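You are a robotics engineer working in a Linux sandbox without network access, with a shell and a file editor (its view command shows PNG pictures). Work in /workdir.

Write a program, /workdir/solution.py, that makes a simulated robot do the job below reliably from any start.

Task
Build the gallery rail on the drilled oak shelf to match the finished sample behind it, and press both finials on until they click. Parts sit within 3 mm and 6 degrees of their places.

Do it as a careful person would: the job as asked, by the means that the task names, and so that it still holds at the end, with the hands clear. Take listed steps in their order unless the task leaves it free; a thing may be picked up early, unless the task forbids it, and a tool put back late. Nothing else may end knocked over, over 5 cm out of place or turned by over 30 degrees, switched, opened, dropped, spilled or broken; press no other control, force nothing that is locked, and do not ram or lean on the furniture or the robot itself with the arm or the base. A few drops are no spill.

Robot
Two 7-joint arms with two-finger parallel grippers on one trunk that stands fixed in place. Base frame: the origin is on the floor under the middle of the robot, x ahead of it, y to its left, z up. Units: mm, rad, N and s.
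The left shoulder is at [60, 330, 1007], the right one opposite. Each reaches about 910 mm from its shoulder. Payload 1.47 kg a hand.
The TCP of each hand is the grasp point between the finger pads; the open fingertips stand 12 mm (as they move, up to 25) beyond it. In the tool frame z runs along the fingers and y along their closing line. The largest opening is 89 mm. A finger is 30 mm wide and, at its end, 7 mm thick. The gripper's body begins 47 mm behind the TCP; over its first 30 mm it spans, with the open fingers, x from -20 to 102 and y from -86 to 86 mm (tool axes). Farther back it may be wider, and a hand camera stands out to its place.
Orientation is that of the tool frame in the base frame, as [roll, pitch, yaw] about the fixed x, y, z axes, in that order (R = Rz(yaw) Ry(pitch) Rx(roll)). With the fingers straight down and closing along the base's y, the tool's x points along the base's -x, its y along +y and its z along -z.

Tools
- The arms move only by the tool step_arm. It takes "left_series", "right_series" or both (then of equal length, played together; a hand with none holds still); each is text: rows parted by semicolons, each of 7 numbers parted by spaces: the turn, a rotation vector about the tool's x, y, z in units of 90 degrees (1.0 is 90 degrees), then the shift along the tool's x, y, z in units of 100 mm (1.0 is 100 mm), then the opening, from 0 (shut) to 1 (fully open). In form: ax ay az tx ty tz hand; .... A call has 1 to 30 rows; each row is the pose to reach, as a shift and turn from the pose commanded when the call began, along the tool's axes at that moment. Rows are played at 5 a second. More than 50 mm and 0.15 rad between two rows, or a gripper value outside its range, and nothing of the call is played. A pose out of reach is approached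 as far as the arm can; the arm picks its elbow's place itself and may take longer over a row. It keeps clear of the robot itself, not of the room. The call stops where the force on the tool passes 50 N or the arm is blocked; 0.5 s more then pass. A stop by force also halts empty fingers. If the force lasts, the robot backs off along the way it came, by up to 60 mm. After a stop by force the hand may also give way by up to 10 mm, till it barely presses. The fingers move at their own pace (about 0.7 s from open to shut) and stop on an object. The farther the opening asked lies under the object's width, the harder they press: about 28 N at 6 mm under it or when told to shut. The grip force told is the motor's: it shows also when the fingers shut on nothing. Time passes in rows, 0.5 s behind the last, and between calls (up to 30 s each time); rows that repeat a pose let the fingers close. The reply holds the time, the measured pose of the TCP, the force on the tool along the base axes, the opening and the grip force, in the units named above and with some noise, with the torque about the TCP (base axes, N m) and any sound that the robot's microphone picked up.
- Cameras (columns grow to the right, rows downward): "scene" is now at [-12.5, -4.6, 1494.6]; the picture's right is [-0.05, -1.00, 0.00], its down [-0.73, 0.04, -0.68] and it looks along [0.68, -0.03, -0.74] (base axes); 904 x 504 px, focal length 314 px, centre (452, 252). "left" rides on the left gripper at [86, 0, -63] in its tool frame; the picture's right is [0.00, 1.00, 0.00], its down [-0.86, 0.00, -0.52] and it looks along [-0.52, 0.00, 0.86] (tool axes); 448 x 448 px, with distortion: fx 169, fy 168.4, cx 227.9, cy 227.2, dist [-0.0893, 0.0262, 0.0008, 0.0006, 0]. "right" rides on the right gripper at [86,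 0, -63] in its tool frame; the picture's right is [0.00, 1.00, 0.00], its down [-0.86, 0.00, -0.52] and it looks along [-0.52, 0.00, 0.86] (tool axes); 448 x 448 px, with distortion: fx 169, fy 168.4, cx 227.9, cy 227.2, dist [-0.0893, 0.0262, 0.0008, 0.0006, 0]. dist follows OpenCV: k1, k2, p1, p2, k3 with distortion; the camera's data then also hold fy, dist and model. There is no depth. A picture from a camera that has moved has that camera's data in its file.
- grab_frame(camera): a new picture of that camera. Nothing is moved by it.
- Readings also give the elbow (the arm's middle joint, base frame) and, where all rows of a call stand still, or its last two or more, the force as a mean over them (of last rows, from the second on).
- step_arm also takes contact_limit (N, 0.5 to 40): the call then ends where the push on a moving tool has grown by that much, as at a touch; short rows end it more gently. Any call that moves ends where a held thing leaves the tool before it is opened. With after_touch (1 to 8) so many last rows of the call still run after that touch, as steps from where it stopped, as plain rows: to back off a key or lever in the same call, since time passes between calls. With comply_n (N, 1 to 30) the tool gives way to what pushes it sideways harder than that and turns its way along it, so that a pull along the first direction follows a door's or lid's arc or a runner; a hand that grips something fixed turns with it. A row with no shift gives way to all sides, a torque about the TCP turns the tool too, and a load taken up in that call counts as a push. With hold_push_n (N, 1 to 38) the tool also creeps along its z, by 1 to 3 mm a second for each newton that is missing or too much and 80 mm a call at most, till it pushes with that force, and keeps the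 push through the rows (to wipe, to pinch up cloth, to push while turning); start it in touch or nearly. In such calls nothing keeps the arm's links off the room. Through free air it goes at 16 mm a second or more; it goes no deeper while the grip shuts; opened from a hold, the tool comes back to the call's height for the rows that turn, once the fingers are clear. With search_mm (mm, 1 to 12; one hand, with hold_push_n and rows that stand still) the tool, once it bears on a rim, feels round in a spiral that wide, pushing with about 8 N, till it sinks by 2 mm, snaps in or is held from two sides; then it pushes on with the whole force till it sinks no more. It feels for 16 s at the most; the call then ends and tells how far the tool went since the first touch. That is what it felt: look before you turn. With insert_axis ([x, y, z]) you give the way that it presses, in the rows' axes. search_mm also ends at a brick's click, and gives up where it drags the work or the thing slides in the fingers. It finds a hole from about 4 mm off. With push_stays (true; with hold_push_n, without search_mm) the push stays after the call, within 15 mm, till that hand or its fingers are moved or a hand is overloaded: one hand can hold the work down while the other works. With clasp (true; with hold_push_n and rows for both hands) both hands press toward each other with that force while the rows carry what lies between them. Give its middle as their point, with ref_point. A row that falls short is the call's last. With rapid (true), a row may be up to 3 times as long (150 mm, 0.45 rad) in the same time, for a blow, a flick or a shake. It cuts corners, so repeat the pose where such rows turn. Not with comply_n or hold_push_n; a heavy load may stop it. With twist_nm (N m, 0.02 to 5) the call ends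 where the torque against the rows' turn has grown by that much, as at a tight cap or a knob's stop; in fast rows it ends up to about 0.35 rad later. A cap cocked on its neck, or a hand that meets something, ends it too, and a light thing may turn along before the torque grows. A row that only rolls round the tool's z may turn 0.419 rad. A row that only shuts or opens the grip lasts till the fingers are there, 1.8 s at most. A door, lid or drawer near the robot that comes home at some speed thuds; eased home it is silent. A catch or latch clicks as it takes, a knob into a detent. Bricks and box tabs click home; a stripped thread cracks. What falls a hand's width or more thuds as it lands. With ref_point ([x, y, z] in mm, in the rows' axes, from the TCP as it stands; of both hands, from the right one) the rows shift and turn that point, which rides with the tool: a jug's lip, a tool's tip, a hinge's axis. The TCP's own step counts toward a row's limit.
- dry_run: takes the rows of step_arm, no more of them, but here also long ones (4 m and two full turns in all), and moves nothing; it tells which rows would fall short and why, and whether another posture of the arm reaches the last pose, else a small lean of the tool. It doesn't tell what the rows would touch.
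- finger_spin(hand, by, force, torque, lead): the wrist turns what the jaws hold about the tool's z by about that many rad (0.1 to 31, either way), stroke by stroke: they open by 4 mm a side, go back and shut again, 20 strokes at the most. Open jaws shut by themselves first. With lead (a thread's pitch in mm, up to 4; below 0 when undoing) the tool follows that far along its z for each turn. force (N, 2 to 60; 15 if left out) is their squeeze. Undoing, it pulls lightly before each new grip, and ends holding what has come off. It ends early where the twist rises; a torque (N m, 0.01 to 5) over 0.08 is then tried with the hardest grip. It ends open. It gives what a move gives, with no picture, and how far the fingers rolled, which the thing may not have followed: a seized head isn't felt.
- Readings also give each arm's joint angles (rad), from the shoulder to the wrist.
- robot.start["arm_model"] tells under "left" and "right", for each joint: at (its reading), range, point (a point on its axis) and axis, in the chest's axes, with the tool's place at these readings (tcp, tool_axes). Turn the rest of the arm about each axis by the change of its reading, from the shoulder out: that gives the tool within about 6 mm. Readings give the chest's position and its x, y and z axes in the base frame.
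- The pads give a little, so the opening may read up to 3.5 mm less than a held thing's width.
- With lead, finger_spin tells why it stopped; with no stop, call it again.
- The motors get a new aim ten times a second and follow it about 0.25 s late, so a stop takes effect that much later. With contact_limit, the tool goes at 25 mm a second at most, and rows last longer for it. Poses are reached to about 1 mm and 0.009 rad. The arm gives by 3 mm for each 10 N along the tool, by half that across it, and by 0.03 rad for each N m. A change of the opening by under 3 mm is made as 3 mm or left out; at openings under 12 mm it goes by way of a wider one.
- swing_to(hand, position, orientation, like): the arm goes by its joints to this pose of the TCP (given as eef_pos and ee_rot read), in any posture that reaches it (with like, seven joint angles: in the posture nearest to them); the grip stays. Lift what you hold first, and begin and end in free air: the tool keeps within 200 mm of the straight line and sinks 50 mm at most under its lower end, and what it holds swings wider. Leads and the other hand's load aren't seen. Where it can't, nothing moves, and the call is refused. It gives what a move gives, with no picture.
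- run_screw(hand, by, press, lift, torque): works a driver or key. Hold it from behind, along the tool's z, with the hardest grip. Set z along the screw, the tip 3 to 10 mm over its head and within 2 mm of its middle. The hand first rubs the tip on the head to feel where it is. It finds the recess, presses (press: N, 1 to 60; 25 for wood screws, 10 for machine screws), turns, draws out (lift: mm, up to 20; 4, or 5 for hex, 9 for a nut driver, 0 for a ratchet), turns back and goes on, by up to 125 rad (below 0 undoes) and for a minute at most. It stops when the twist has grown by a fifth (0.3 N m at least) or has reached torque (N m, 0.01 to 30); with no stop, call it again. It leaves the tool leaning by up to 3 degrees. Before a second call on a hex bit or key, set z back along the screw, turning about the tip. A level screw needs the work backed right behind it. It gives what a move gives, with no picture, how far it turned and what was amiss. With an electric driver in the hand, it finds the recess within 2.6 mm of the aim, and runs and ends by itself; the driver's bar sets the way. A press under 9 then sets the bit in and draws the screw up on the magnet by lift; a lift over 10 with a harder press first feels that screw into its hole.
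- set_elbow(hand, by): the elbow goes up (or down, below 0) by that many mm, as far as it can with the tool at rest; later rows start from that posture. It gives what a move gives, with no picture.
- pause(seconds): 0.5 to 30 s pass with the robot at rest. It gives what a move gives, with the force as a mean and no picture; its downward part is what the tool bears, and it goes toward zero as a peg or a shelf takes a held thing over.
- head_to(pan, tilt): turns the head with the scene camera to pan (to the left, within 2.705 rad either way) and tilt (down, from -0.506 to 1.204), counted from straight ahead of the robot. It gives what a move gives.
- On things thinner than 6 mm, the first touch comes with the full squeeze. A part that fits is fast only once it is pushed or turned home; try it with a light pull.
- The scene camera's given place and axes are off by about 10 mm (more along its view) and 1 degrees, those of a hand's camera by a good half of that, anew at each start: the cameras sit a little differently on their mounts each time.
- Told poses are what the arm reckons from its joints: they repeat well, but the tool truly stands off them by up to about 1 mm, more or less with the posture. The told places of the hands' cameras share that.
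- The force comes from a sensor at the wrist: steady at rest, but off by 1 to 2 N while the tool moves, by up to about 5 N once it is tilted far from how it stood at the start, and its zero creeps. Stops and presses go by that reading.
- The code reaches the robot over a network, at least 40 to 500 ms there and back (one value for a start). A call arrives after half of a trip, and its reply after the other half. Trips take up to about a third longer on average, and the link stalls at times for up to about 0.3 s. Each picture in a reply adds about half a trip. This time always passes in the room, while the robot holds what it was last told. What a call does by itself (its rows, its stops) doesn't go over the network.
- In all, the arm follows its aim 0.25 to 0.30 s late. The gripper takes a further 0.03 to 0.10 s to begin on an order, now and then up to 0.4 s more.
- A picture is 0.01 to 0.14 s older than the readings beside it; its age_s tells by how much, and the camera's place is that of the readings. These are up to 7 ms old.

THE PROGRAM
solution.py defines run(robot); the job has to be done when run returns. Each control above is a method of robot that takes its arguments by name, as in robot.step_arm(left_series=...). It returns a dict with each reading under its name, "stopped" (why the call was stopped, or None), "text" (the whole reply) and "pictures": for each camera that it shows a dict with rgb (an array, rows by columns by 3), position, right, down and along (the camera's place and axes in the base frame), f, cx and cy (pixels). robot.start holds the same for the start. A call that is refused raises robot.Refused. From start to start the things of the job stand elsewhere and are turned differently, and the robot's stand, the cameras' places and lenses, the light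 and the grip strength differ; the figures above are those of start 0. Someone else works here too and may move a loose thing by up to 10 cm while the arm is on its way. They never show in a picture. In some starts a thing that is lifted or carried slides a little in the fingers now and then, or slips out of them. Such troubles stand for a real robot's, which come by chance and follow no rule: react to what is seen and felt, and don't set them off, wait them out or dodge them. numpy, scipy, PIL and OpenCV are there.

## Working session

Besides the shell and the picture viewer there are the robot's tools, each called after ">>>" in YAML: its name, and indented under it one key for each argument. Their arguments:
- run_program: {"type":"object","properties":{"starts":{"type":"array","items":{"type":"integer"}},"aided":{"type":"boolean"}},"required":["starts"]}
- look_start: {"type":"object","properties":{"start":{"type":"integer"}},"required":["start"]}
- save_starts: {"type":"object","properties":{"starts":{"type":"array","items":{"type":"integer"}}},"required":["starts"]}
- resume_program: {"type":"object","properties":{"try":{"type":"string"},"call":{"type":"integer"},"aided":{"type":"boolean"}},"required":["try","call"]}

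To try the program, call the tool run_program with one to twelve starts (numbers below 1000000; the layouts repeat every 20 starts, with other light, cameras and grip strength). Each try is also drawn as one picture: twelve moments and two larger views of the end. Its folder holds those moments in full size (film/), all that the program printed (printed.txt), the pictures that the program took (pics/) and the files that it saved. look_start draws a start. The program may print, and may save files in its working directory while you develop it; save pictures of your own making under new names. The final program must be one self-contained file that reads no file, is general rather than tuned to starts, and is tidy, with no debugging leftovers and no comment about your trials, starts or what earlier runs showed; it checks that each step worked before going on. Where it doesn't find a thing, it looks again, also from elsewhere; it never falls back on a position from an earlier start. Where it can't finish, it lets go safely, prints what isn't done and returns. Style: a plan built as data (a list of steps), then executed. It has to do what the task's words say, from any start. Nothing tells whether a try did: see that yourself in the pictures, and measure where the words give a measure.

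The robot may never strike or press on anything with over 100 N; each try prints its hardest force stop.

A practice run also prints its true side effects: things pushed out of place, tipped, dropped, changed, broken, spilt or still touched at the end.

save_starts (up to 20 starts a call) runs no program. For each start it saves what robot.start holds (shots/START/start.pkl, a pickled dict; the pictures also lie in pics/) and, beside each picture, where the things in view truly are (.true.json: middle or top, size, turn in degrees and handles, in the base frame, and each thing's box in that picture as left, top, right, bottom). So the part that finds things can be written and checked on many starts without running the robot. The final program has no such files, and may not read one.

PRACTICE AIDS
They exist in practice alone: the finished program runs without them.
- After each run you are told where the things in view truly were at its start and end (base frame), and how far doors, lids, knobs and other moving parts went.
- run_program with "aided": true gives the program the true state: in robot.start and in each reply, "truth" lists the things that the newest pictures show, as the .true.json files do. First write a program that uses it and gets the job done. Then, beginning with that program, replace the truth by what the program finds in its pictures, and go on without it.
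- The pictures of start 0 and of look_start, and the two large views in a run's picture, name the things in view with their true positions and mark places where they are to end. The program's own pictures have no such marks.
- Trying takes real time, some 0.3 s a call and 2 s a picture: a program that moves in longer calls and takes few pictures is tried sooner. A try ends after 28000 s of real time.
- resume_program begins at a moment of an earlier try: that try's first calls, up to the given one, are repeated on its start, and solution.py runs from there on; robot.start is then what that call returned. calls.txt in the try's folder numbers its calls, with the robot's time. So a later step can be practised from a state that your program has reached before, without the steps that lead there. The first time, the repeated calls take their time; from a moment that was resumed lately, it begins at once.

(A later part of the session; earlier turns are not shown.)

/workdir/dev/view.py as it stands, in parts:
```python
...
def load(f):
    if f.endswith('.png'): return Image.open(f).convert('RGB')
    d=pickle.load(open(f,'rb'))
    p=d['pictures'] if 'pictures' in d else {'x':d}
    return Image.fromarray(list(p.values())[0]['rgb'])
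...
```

View /workdir/dev/v.png

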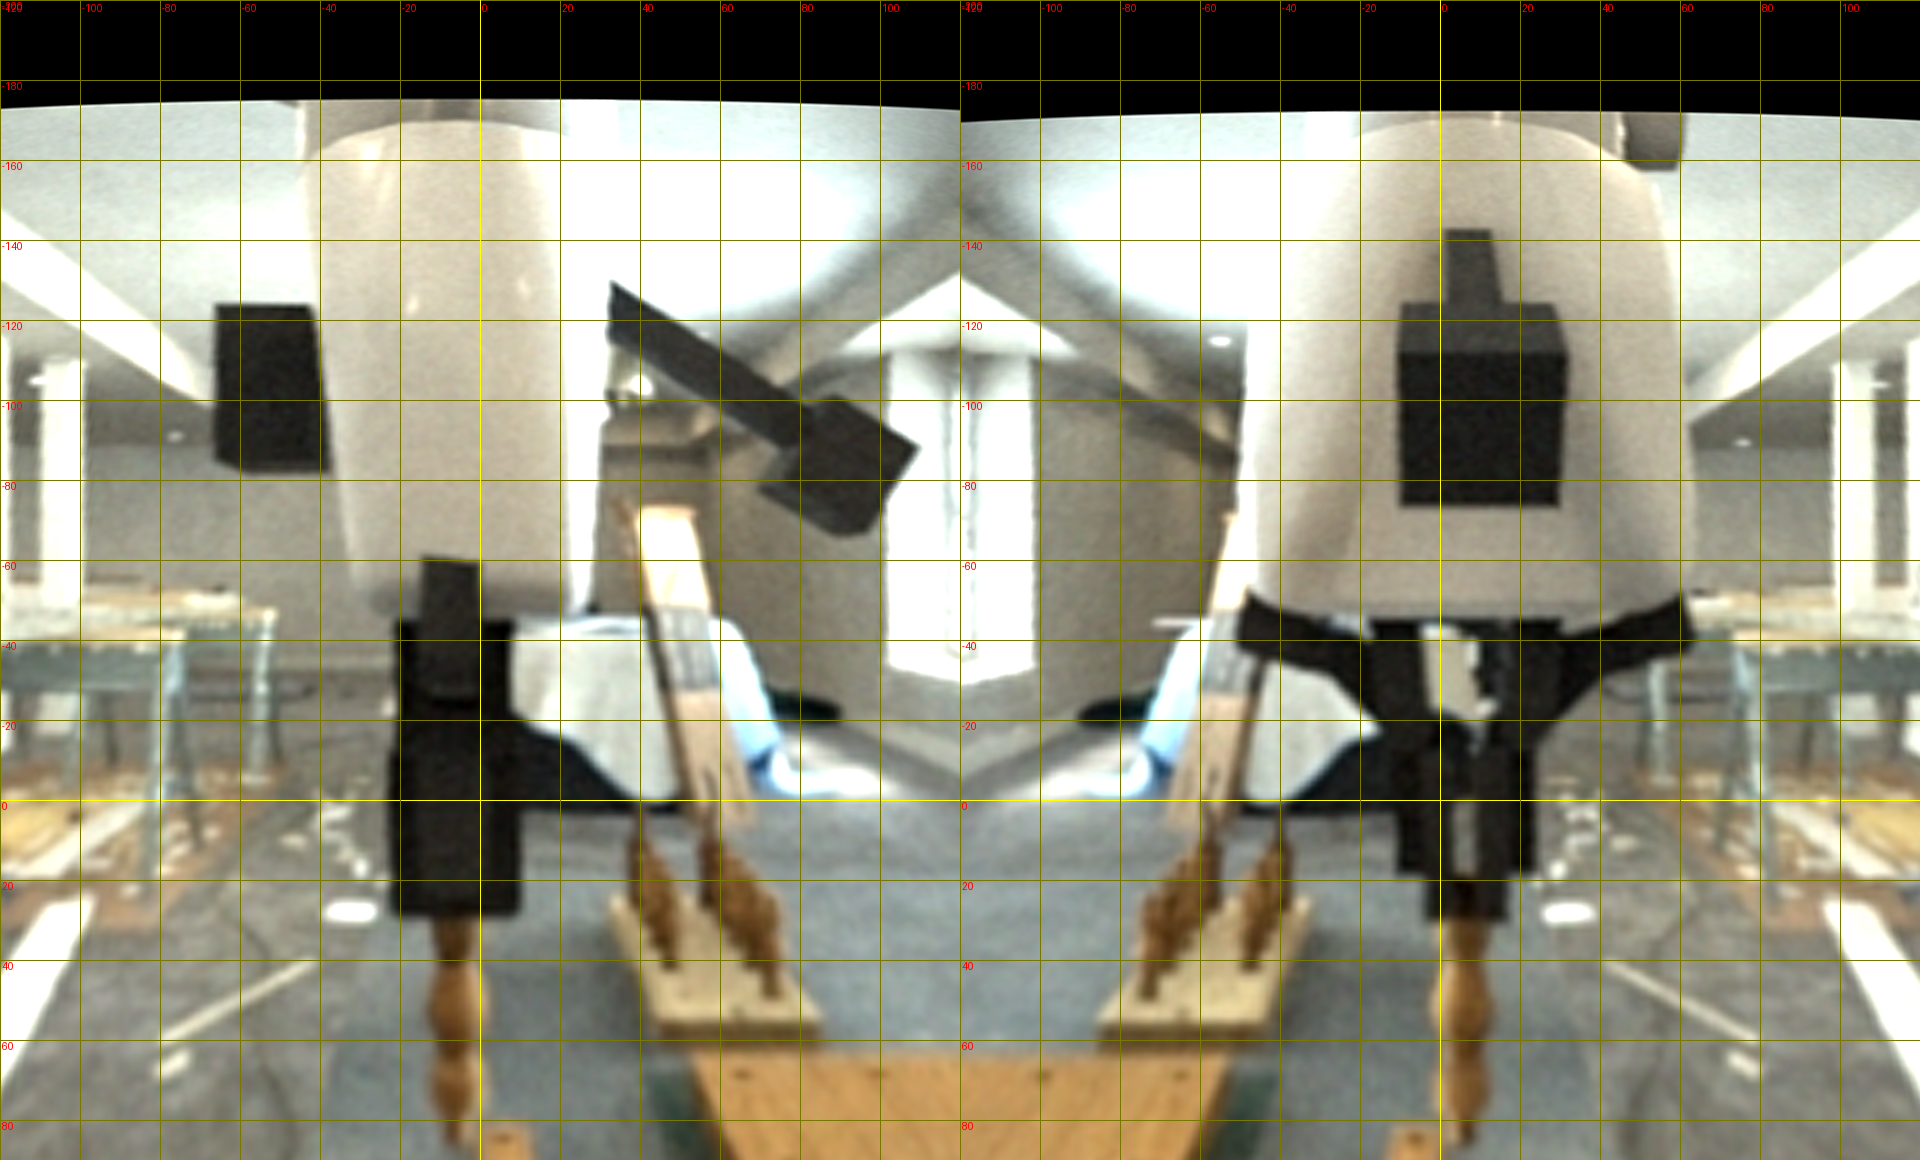

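```bash
cd /workdir
ls runs/006_start0 runs/007_start0; python dev/view.py runs/006_start0/a1.pkl runs/006_start0/a3.pkl runs/006_start0/b0.pkl runs/007_start0/s0.pkl runs/007_start0/s1.pkl runs/007_start0/p1.pkl -s 2.6 -c 3 --crop 128,130,328,400
```

```text
runs/006_start0:
a0.pkl
a1.pkl
a2.pkl
a3.pkl
b0.pkl
b10.pkl
b9.pkl
c0.pkl
calls.txt
film
film.png
l0.pkl
pics
printed.txt
solution.py

runs/007_start0:
calls.txt
film
film.png
p0.pkl
p1.pkl
p2.pkl
pics
printed.txt
s0.pkl
s1.pkl
s2.pkl
solution.py
```

View /workdir/dev/v.png

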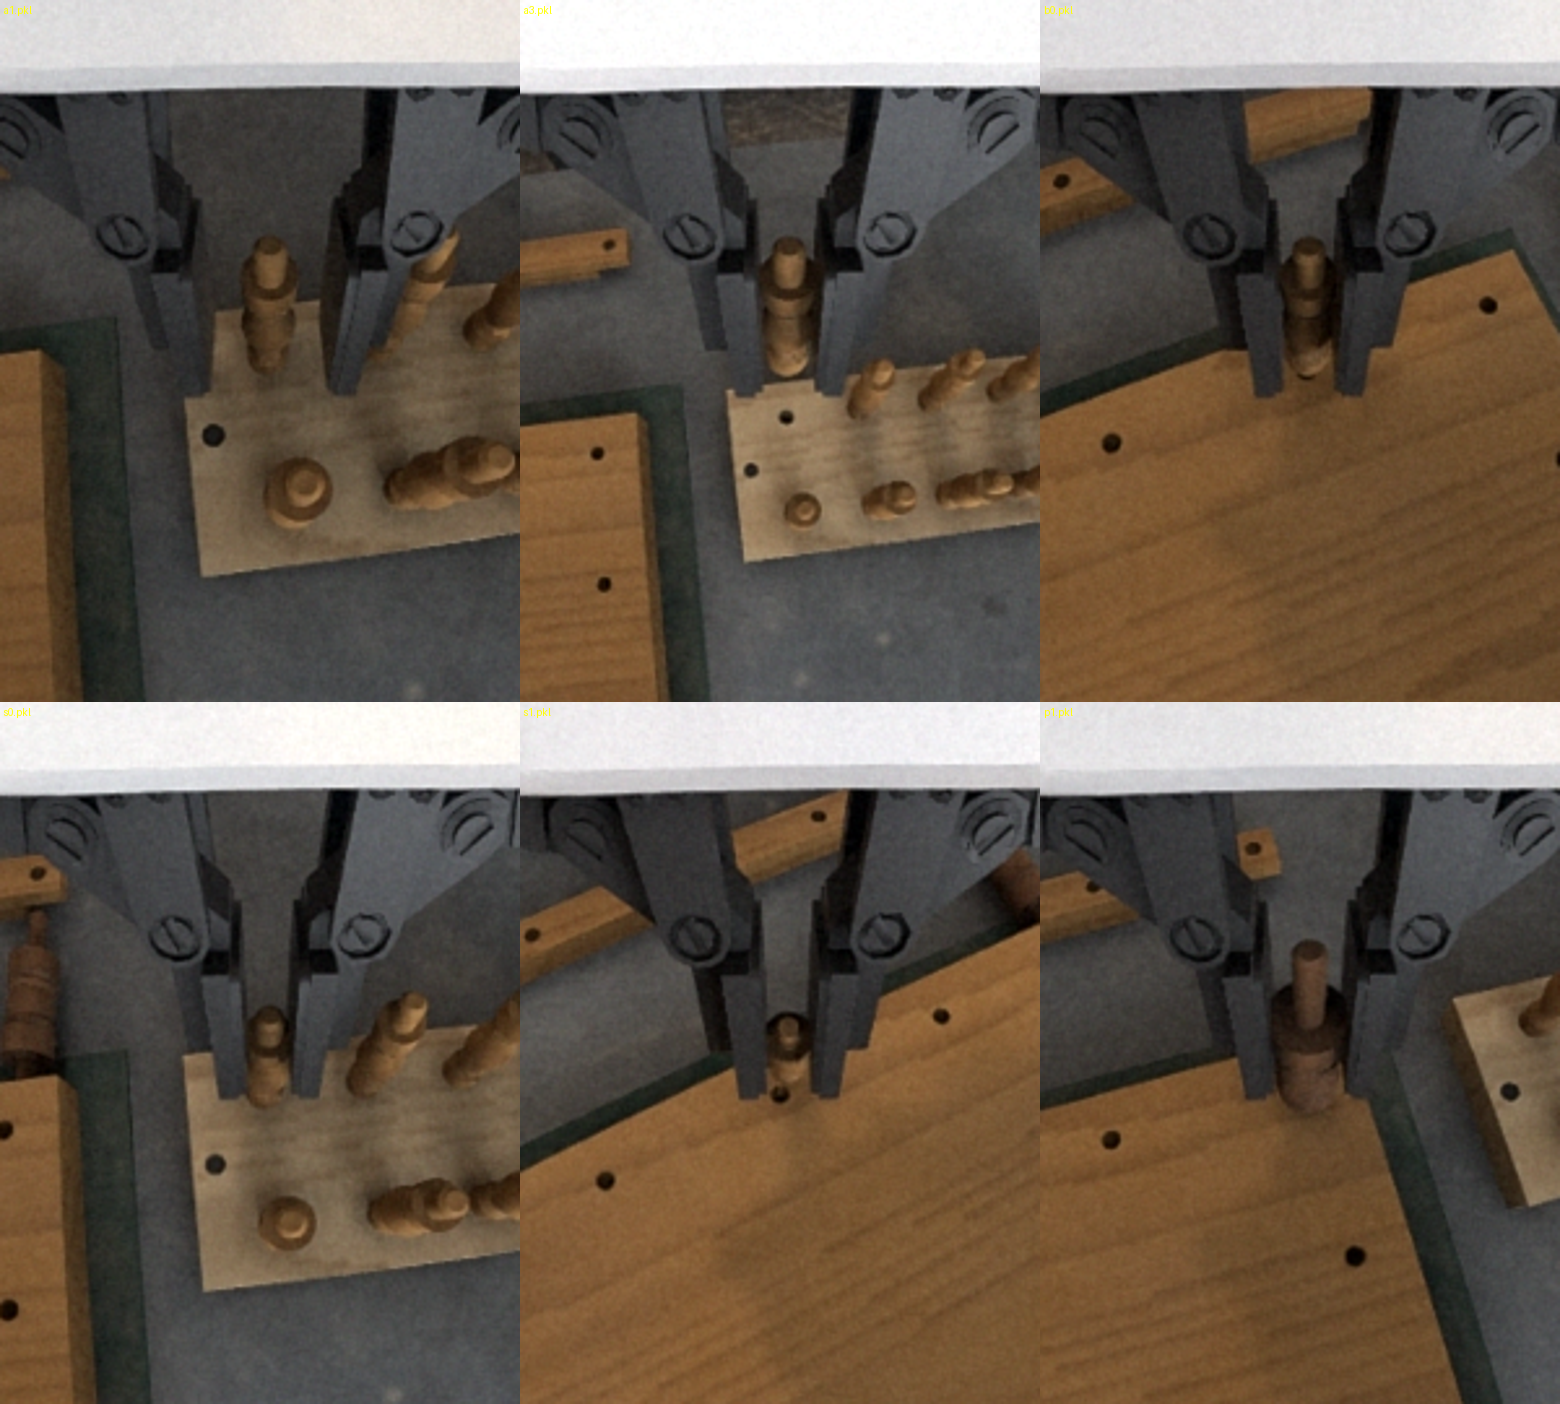

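```bash
cd /workdir; sed -n '/^def run/,$p' runs/008_start0/solution.py; cat runs/008_start0/printed.txt | head -120
```

```text
def run(robot):
    b = Bot(robot)
    b.flip()
    h='left'; log=[]
    rng=np.random.default_rng(0)
    def rec():
        log.append((b.cmd[h],b.last[h+'_eef_pos'],b.last[h+'_ee_rot'],b.last[h+'_joint angles']))
    p=np.array([700,150,880.]); R=tool(-16,25)
    b.go(h,p,R,hold=1)
    for i in range(40):
        b.go(h,p+rng.uniform(-3,3,3),Rot.from_rotvec(rng.uniform(-0.02,0.02,3)).as_matrix()@R,hold=1); rec()
    for i in range(25):
        b.go(h,p,tool(-16+0.1*i,25),hold=0); rec()
    for i in range(15):
        b.go(h,p,tool(-16,25+0.15*i),hold=0); rec()
    for i in range(15):
        b.go(h,p,tool(-16,25,0.15*i),hold=0); rec()
    pickle.dump(log,open('log.pkl','wb'))
```

```bash
cd /workdir; sed -n '/^def run/,$p' runs/007_start0/solution.py; cat runs/007_start0/printed.txt | head -80; python - <<'E'
import pickle
d=pickle.load(open('shots/0/start.pkl','rb'))
print(d.keys()); print(d['arm_model'])
E
```

```text
def run(robot):
    b = Bot(robot)
    b.flip()
    h='left'
    def test(P,zg,H,offs,tag,lean=20):
        P=np.array([*P,0.]); R=tool(radial(h,P),lean)
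        P=P-R[:,2]*[1,1,0]*17
        b.go(h,P+[0,0,880],R,op=30)
        b.go(h,P+[0,0,zg],step=20,hold=2)
        b.go(h,op=0,hold=3); b.st(h,'grip'); b.snap(h,tag+'0')
        q,Q=b.pose(h); tip=Q.T@(np.array([*(P+R[:,2]*17)[:2],748])-q)
        b.path(h,[(P+[0,0,zg+15],None),(P+[0,0,900],None)],step=10)
        H=np.array([*H,761.]); R=tool(radial(h,H),lean)
        B=H-R@tip
        b.go(h,B+[0,0,80],R)
        def tp():
            q,Q=b.pose(h); return R[:2,:2].T@(q+Q@tip-H)[:2]*[1/np.cos(np.radians(lean)),1], (q+Q@tip-H)[2].round(1)
        for k,d in enumerate(offs):
            d=R@np.array([d[0],d[1],0]); d[2]=0
            b.go(h,B+d+[0,0,1.5],R,step=20,hold=1); t0=tp()
            b.go(h,B+d+[0,0,-11],R,step=1.2,contact_limit=4); print(tag,offs[k],'over',*t0,'end',*tp(),b.last[h+'_ft_force'],b.last[h+'_opening'],'STOP' if b.last['stopped'] else '')
            if k==len(offs)-1: break
            b.rel(h,[0,0,2+761-(b.pose(h)[0]+R@tip)[2]],step=5)
        b.snap(h,tag+'1')
        b.go(h,op=30,hold=3); b.snap(h,tag+'2')
        b.rel(h,[0,0,80],step=20)
    test((676,407),808,(683,170),[(0,0),(0,1),(0,1.5),(0,2),(0,2.5),(0,-1),(0,-1.5),(0,-2),(0,-2.5),(1,0),(1.5,0),(2,0),(2.5,0),(-1,0),(-1.5,0),(-2,0),(-2.5,0),(0,0)],'p')
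    test((676,263),817,(683,26),[(0,0),(0,1),(0,1.5),(0,2),(0,2.5),(0,-1),(0,-1.5),(0,-2),(0,-2.5),(0,0),(1,0),(1.5,0),(2,0),(2.5,0),(-1,0),(-1.5,0),(-2,0),(-2.5,0),(0,0)],'s')
grip t 17.5 p [669.8, 405.6, 808.1] F [0.3, 0.4, 0.3] T [-0.03, 0.03, -0.02] op 19.2 28.0  
p (0, 0) over [-0.36  1.06] 1.7 end [ 0.17 -0.11] -10.1 [0.4, 1.4, 1.0] 19.2 
p (0, 1) over [-0.04  1.5 ] 1.2 end [-0.63  0.29] -9.9 [0.6, 1.6, 0.2] 19.2 STOP
p (0, 1.5) over [0.64 2.56] 1.1 end [0.52 2.49] 0.2 [-0.3, 0.1, 0.4] 19.2 STOP
p (0, 2) over [-1.14  2.37] 0.9 end [-0.66  1.3 ] -1.2 [0.1, 1.8, 0.8] 19.2 STOP
p (0, 2.5) over [-0.15  3.9 ] 1.7 end [0.07 4.01] 0.0 [0.1, 0.2, 0.3] 19.2 STOP
p (0, -1) over [ 0.47 -1.25] 0.9 end [ 0.72 -1.11] -0.1 [0.0, 0.0, 0.4] 19.2 STOP
p (0, -1.5) over [-0.38 -2.17] 2.0 end [-0.18 -1.87] -0.2 [0.3, 0.2, 0.4] 19.2 STOP
p (0, -2) over [-0.74 -1.73] 1.9 end [-0.35 -1.83] -0.2 [0.0, 0.2, 0.3] 19.2 STOP
p (0, -2.5) over [-0.33 -2.74] 1.8 end [-0.07 -2.5 ] -0.1 [0.1, 0.2, 0.3] 19.2 STOP
p (1, 0) over [ 0.43 -0.22] 0.8 end [-0.   -0.18] -0.6 [-0.2, 0.1, -0.2] 19.2 STOP
p (1.5, 0) over [1.92 0.34] 1.4 end [2.04 0.82] -0.3 [0.0, 0.2, 0.4] 19.2 STOP
p (2, 0) over [ 1.96 -0.23] 1.9 end [ 2.25 -0.31] -0.2 [0.0, -0.1, 0.5] 19.2 STOP
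p (2.5, 0) over [ 2.13 -0.43] 1.9 end [ 2.54 -0.43] -0.2 [0.4, 0.0, 0.4] 19.2 STOP
p (-1, 0) over [-2.44 -0.44] 1.0 end [-1.2   0.47] -10.1 [0.2, -2.3, 2.3] 19.2 
p (-1.5, 0) over [-1.95 -0.1 ] 1.1 end [-1.88 -0.29] -10.2 [0.0, 0.2, 1.3] 19.2 
p (-2, 0) over [-2.22  0.07] 1.4 end [-2.48 -0.17] -10.1 [0.5, 0.0, 1.0] 19.2 
p (-2.5, 0) over [-3.79  0.37] 2.3 end [-2.77  0.25] -10.1 [0.4, 0.0, 1.0] 19.2 
p (0, 0) over [-1.61  0.43] 1.4 end [-0.71  0.1 ] -0.1 [-0.2, 0.1, 0.7] 19.2 STOP
grip t 104.5 p [669.8, 264.3, 817.4] F [0.1, 0.0, 0.1] T [0.01, 0.03, 0.0] op 12.8 28.1  
s (0, 0) over [ 0.23 -0.14] 0.8 end [0.95 0.18] -0.7 [0.4, -0.1, 0.4] 12.8 STOP
s (0, 1) over [-0.4   0.39] 2.3 end [-0.45  1.5 ] -1.9 [0.1, -0.5, 0.7] 12.8 STOP
s (0, 1.5) over [-0.3  -0.05] 2.0 end [-0.41  0.68] -10.6 [0.3, -2.5, 0.8] 12.8 
s (0, 2) over [-0.08  0.89] 1.5 end [-0.17  0.82] -10.5 [-0.4, 0.3, 2.2] 12.8 
s (0, 2.5) over [-0.64  0.57] 0.8 end [-0.78  1.19] -10.6 [-0.3, -0.3, 1.7] 12.4 
s (0, -1) over [-0.98 -1.72] 0.3 end [-0.8 -1.8] -0.6 [0.1, 0.0, 0.3] 12.4 STOP
s (0, -1.5) over [-0.09 -1.66] 2.3 end [ 0.36 -1.44] -0.6 [0.1, 0.2, 0.5] 12.4 STOP
s (0, -2) over [-0.02 -2.46] 0.9 end [ 0.2  -2.24] -0.7 [0.1, 0.1, 0.5] 12.4 STOP
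s (0, -2.5) over [-0.25 -2.41] 0.8 end [ 0.33 -2.15] -0.8 [0.1, 0.0, 0.7] 12.4 STOP
s (0, 0) over [-0.93 -0.73] 1.4 end [-0.35 -0.46] -0.7 [0.3, -0.2, 0.2] 12.4 STOP
s (1, 0) over [ 0.81 -0.13] 0.6 end [1.79 0.28] -1.1 [0.3, 0.1, 0.9] 12.4 STOP
s (1.5, 0) over [-0.17 -0.32] 1.8 end [0.4  0.17] -1.0 [0.4, -0.1, 0.3] 12.4 STOP
s (2, 0) over [ 1.88 -0.51] 2.0 end [ 2.23 -0.24] -1.0 [-0.1, 0.0, 0.5] 12.4 STOP
s (2.5, 0) over [1.7 0.1] 1.8 end [2.55 0.24] -1.3 [0.3, 0.4, 0.5] 12.4 STOP
s (-1, 0) over [-1.56 -0.43] 1.5 end [-0.71 -0.06] -1.4 [0.4, 0.1, 0.5] 12.4 STOP
s (-1.5, 0) over [-1.79  0.24] 1.8 end [-1.82 -0.74] -1.3 [0.2, 0.1, 0.6] 12.4 STOP
s (-2, 0) over [-2.09  0.02] 1.7 end [-1.55 -0.02] -1.6 [0.5, -0.1, 0.4] 12.4 STOP
s (-2.5, 0) over [-3.34  0.54] 1.5 end [-2.93  0.33] -2.0 [0.4, 0.1, 0.4] 12.4 STOP
s (0, 0) over [-0.49 -0.28] 1.3 end [ 0.5  -0.11] -2.3 [0.1, 0.2, 0.4] 12.4 STOP
dict_keys(['stopped', 'text', 'time', 'left_eef_pos', 'left_ee_rot', 'left_ft_force', 'left_wrist_torque', 'left_opening', 'left_grasp_force', 'left_joint angles', 'left_elbow', 'right_eef_pos', 'right_ee_rot', 'right_ft_force', 'right_wrist_torque', 'right_opening', 'right_grasp_force', 'right_joint angles', 'right_elbow', 'chest position', 'chest axes', 'head pan, tilt', 'pictures', 'arm_model'])
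{'left': {'at': [-0.96604, -0.26581, 0.13038, 1.97344, 0.03438, 1.43169, 2.29633], 'range': [[-3.05433, 3.05433], [-2.02458, 2.05949], [-3.05433, 3.05433], [-0.05236, 3.15905], [-3.05433, 3.05433], [-1.65806, 3.10669], [-3.05433, 3.05433]], 'point': [[60.0, 330.0, 0.0], [60.0, 330.0, 0.0], [16.2, 266.7, 282.7], [50.4, 304.1, 296.4], [284.7, 564.0, 325.7], [284.7, 564.0, 325.7], [335.2, 620.9, 228.7]], 'axis': [[0.0, 0.0, -1.0], [-0.8226, 0.5686, 0.0], [0.1494, 0.2161, -0.9649], [-0.7442, 0.667, 0.0342], [-0.6575, -0.7407, 0.1384], [-0.7478, 0.6639, 0.0002], [-0.0001, -0.0004, 1.0]], 'slides': [False, False, False, False, False, False, False], 'tcp': [335.2, 621.0, 78.9], 'tool_axes': [[-1.0, 0.0005, -0.0001], [0.0005, 1.0, 0.0004], [0.0001, 0.0004, -1.0]]}, 'right': {'at': [1.12364, -0.20822, -0.61313, 2.11918, -0.12758, 1.19555, -2.57227], 'range': [[-3.05433, 3.05433], [-2.02458, 2.05949], [-3.05433, 3.05433], [-0.05236, 3.15905], [-3.05433, 3.05433], [-1.65806, 3.10669], [-3.05433, 3.05433]], 'point': [[60.0, -330.0, 0.0], [60.0, -330.0, 0.0], [33.8, -384.6, 286.7], [79.2, -359.8, 295.5], [377.0, -181.6, 241.8], [377.0, -181.6, 241.8], [441.1, -140.7, 144.9]], 'axis': [[0.0, 0.0, 1.0], [-0.9017, 0.4324, 0.0], [-0.0894, -0.1864, 0.9784], [-0.494, 0.8613, 0.119], [0.7846, 0.5005, -0.3658], [-0.5376, 0.8432, 0.0005], [0.0004, 0.0009, -1.0]], 'slides': [False, False, False, False, False, False, False], 'tcp': [441.2, -140.5, -4.9], 'tool_axes': [[-1.0, 0.0016, -0.0004], [0.0016, 1.0, 0.0009], [0.0004, 0.0009, -1.0]]}}
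```

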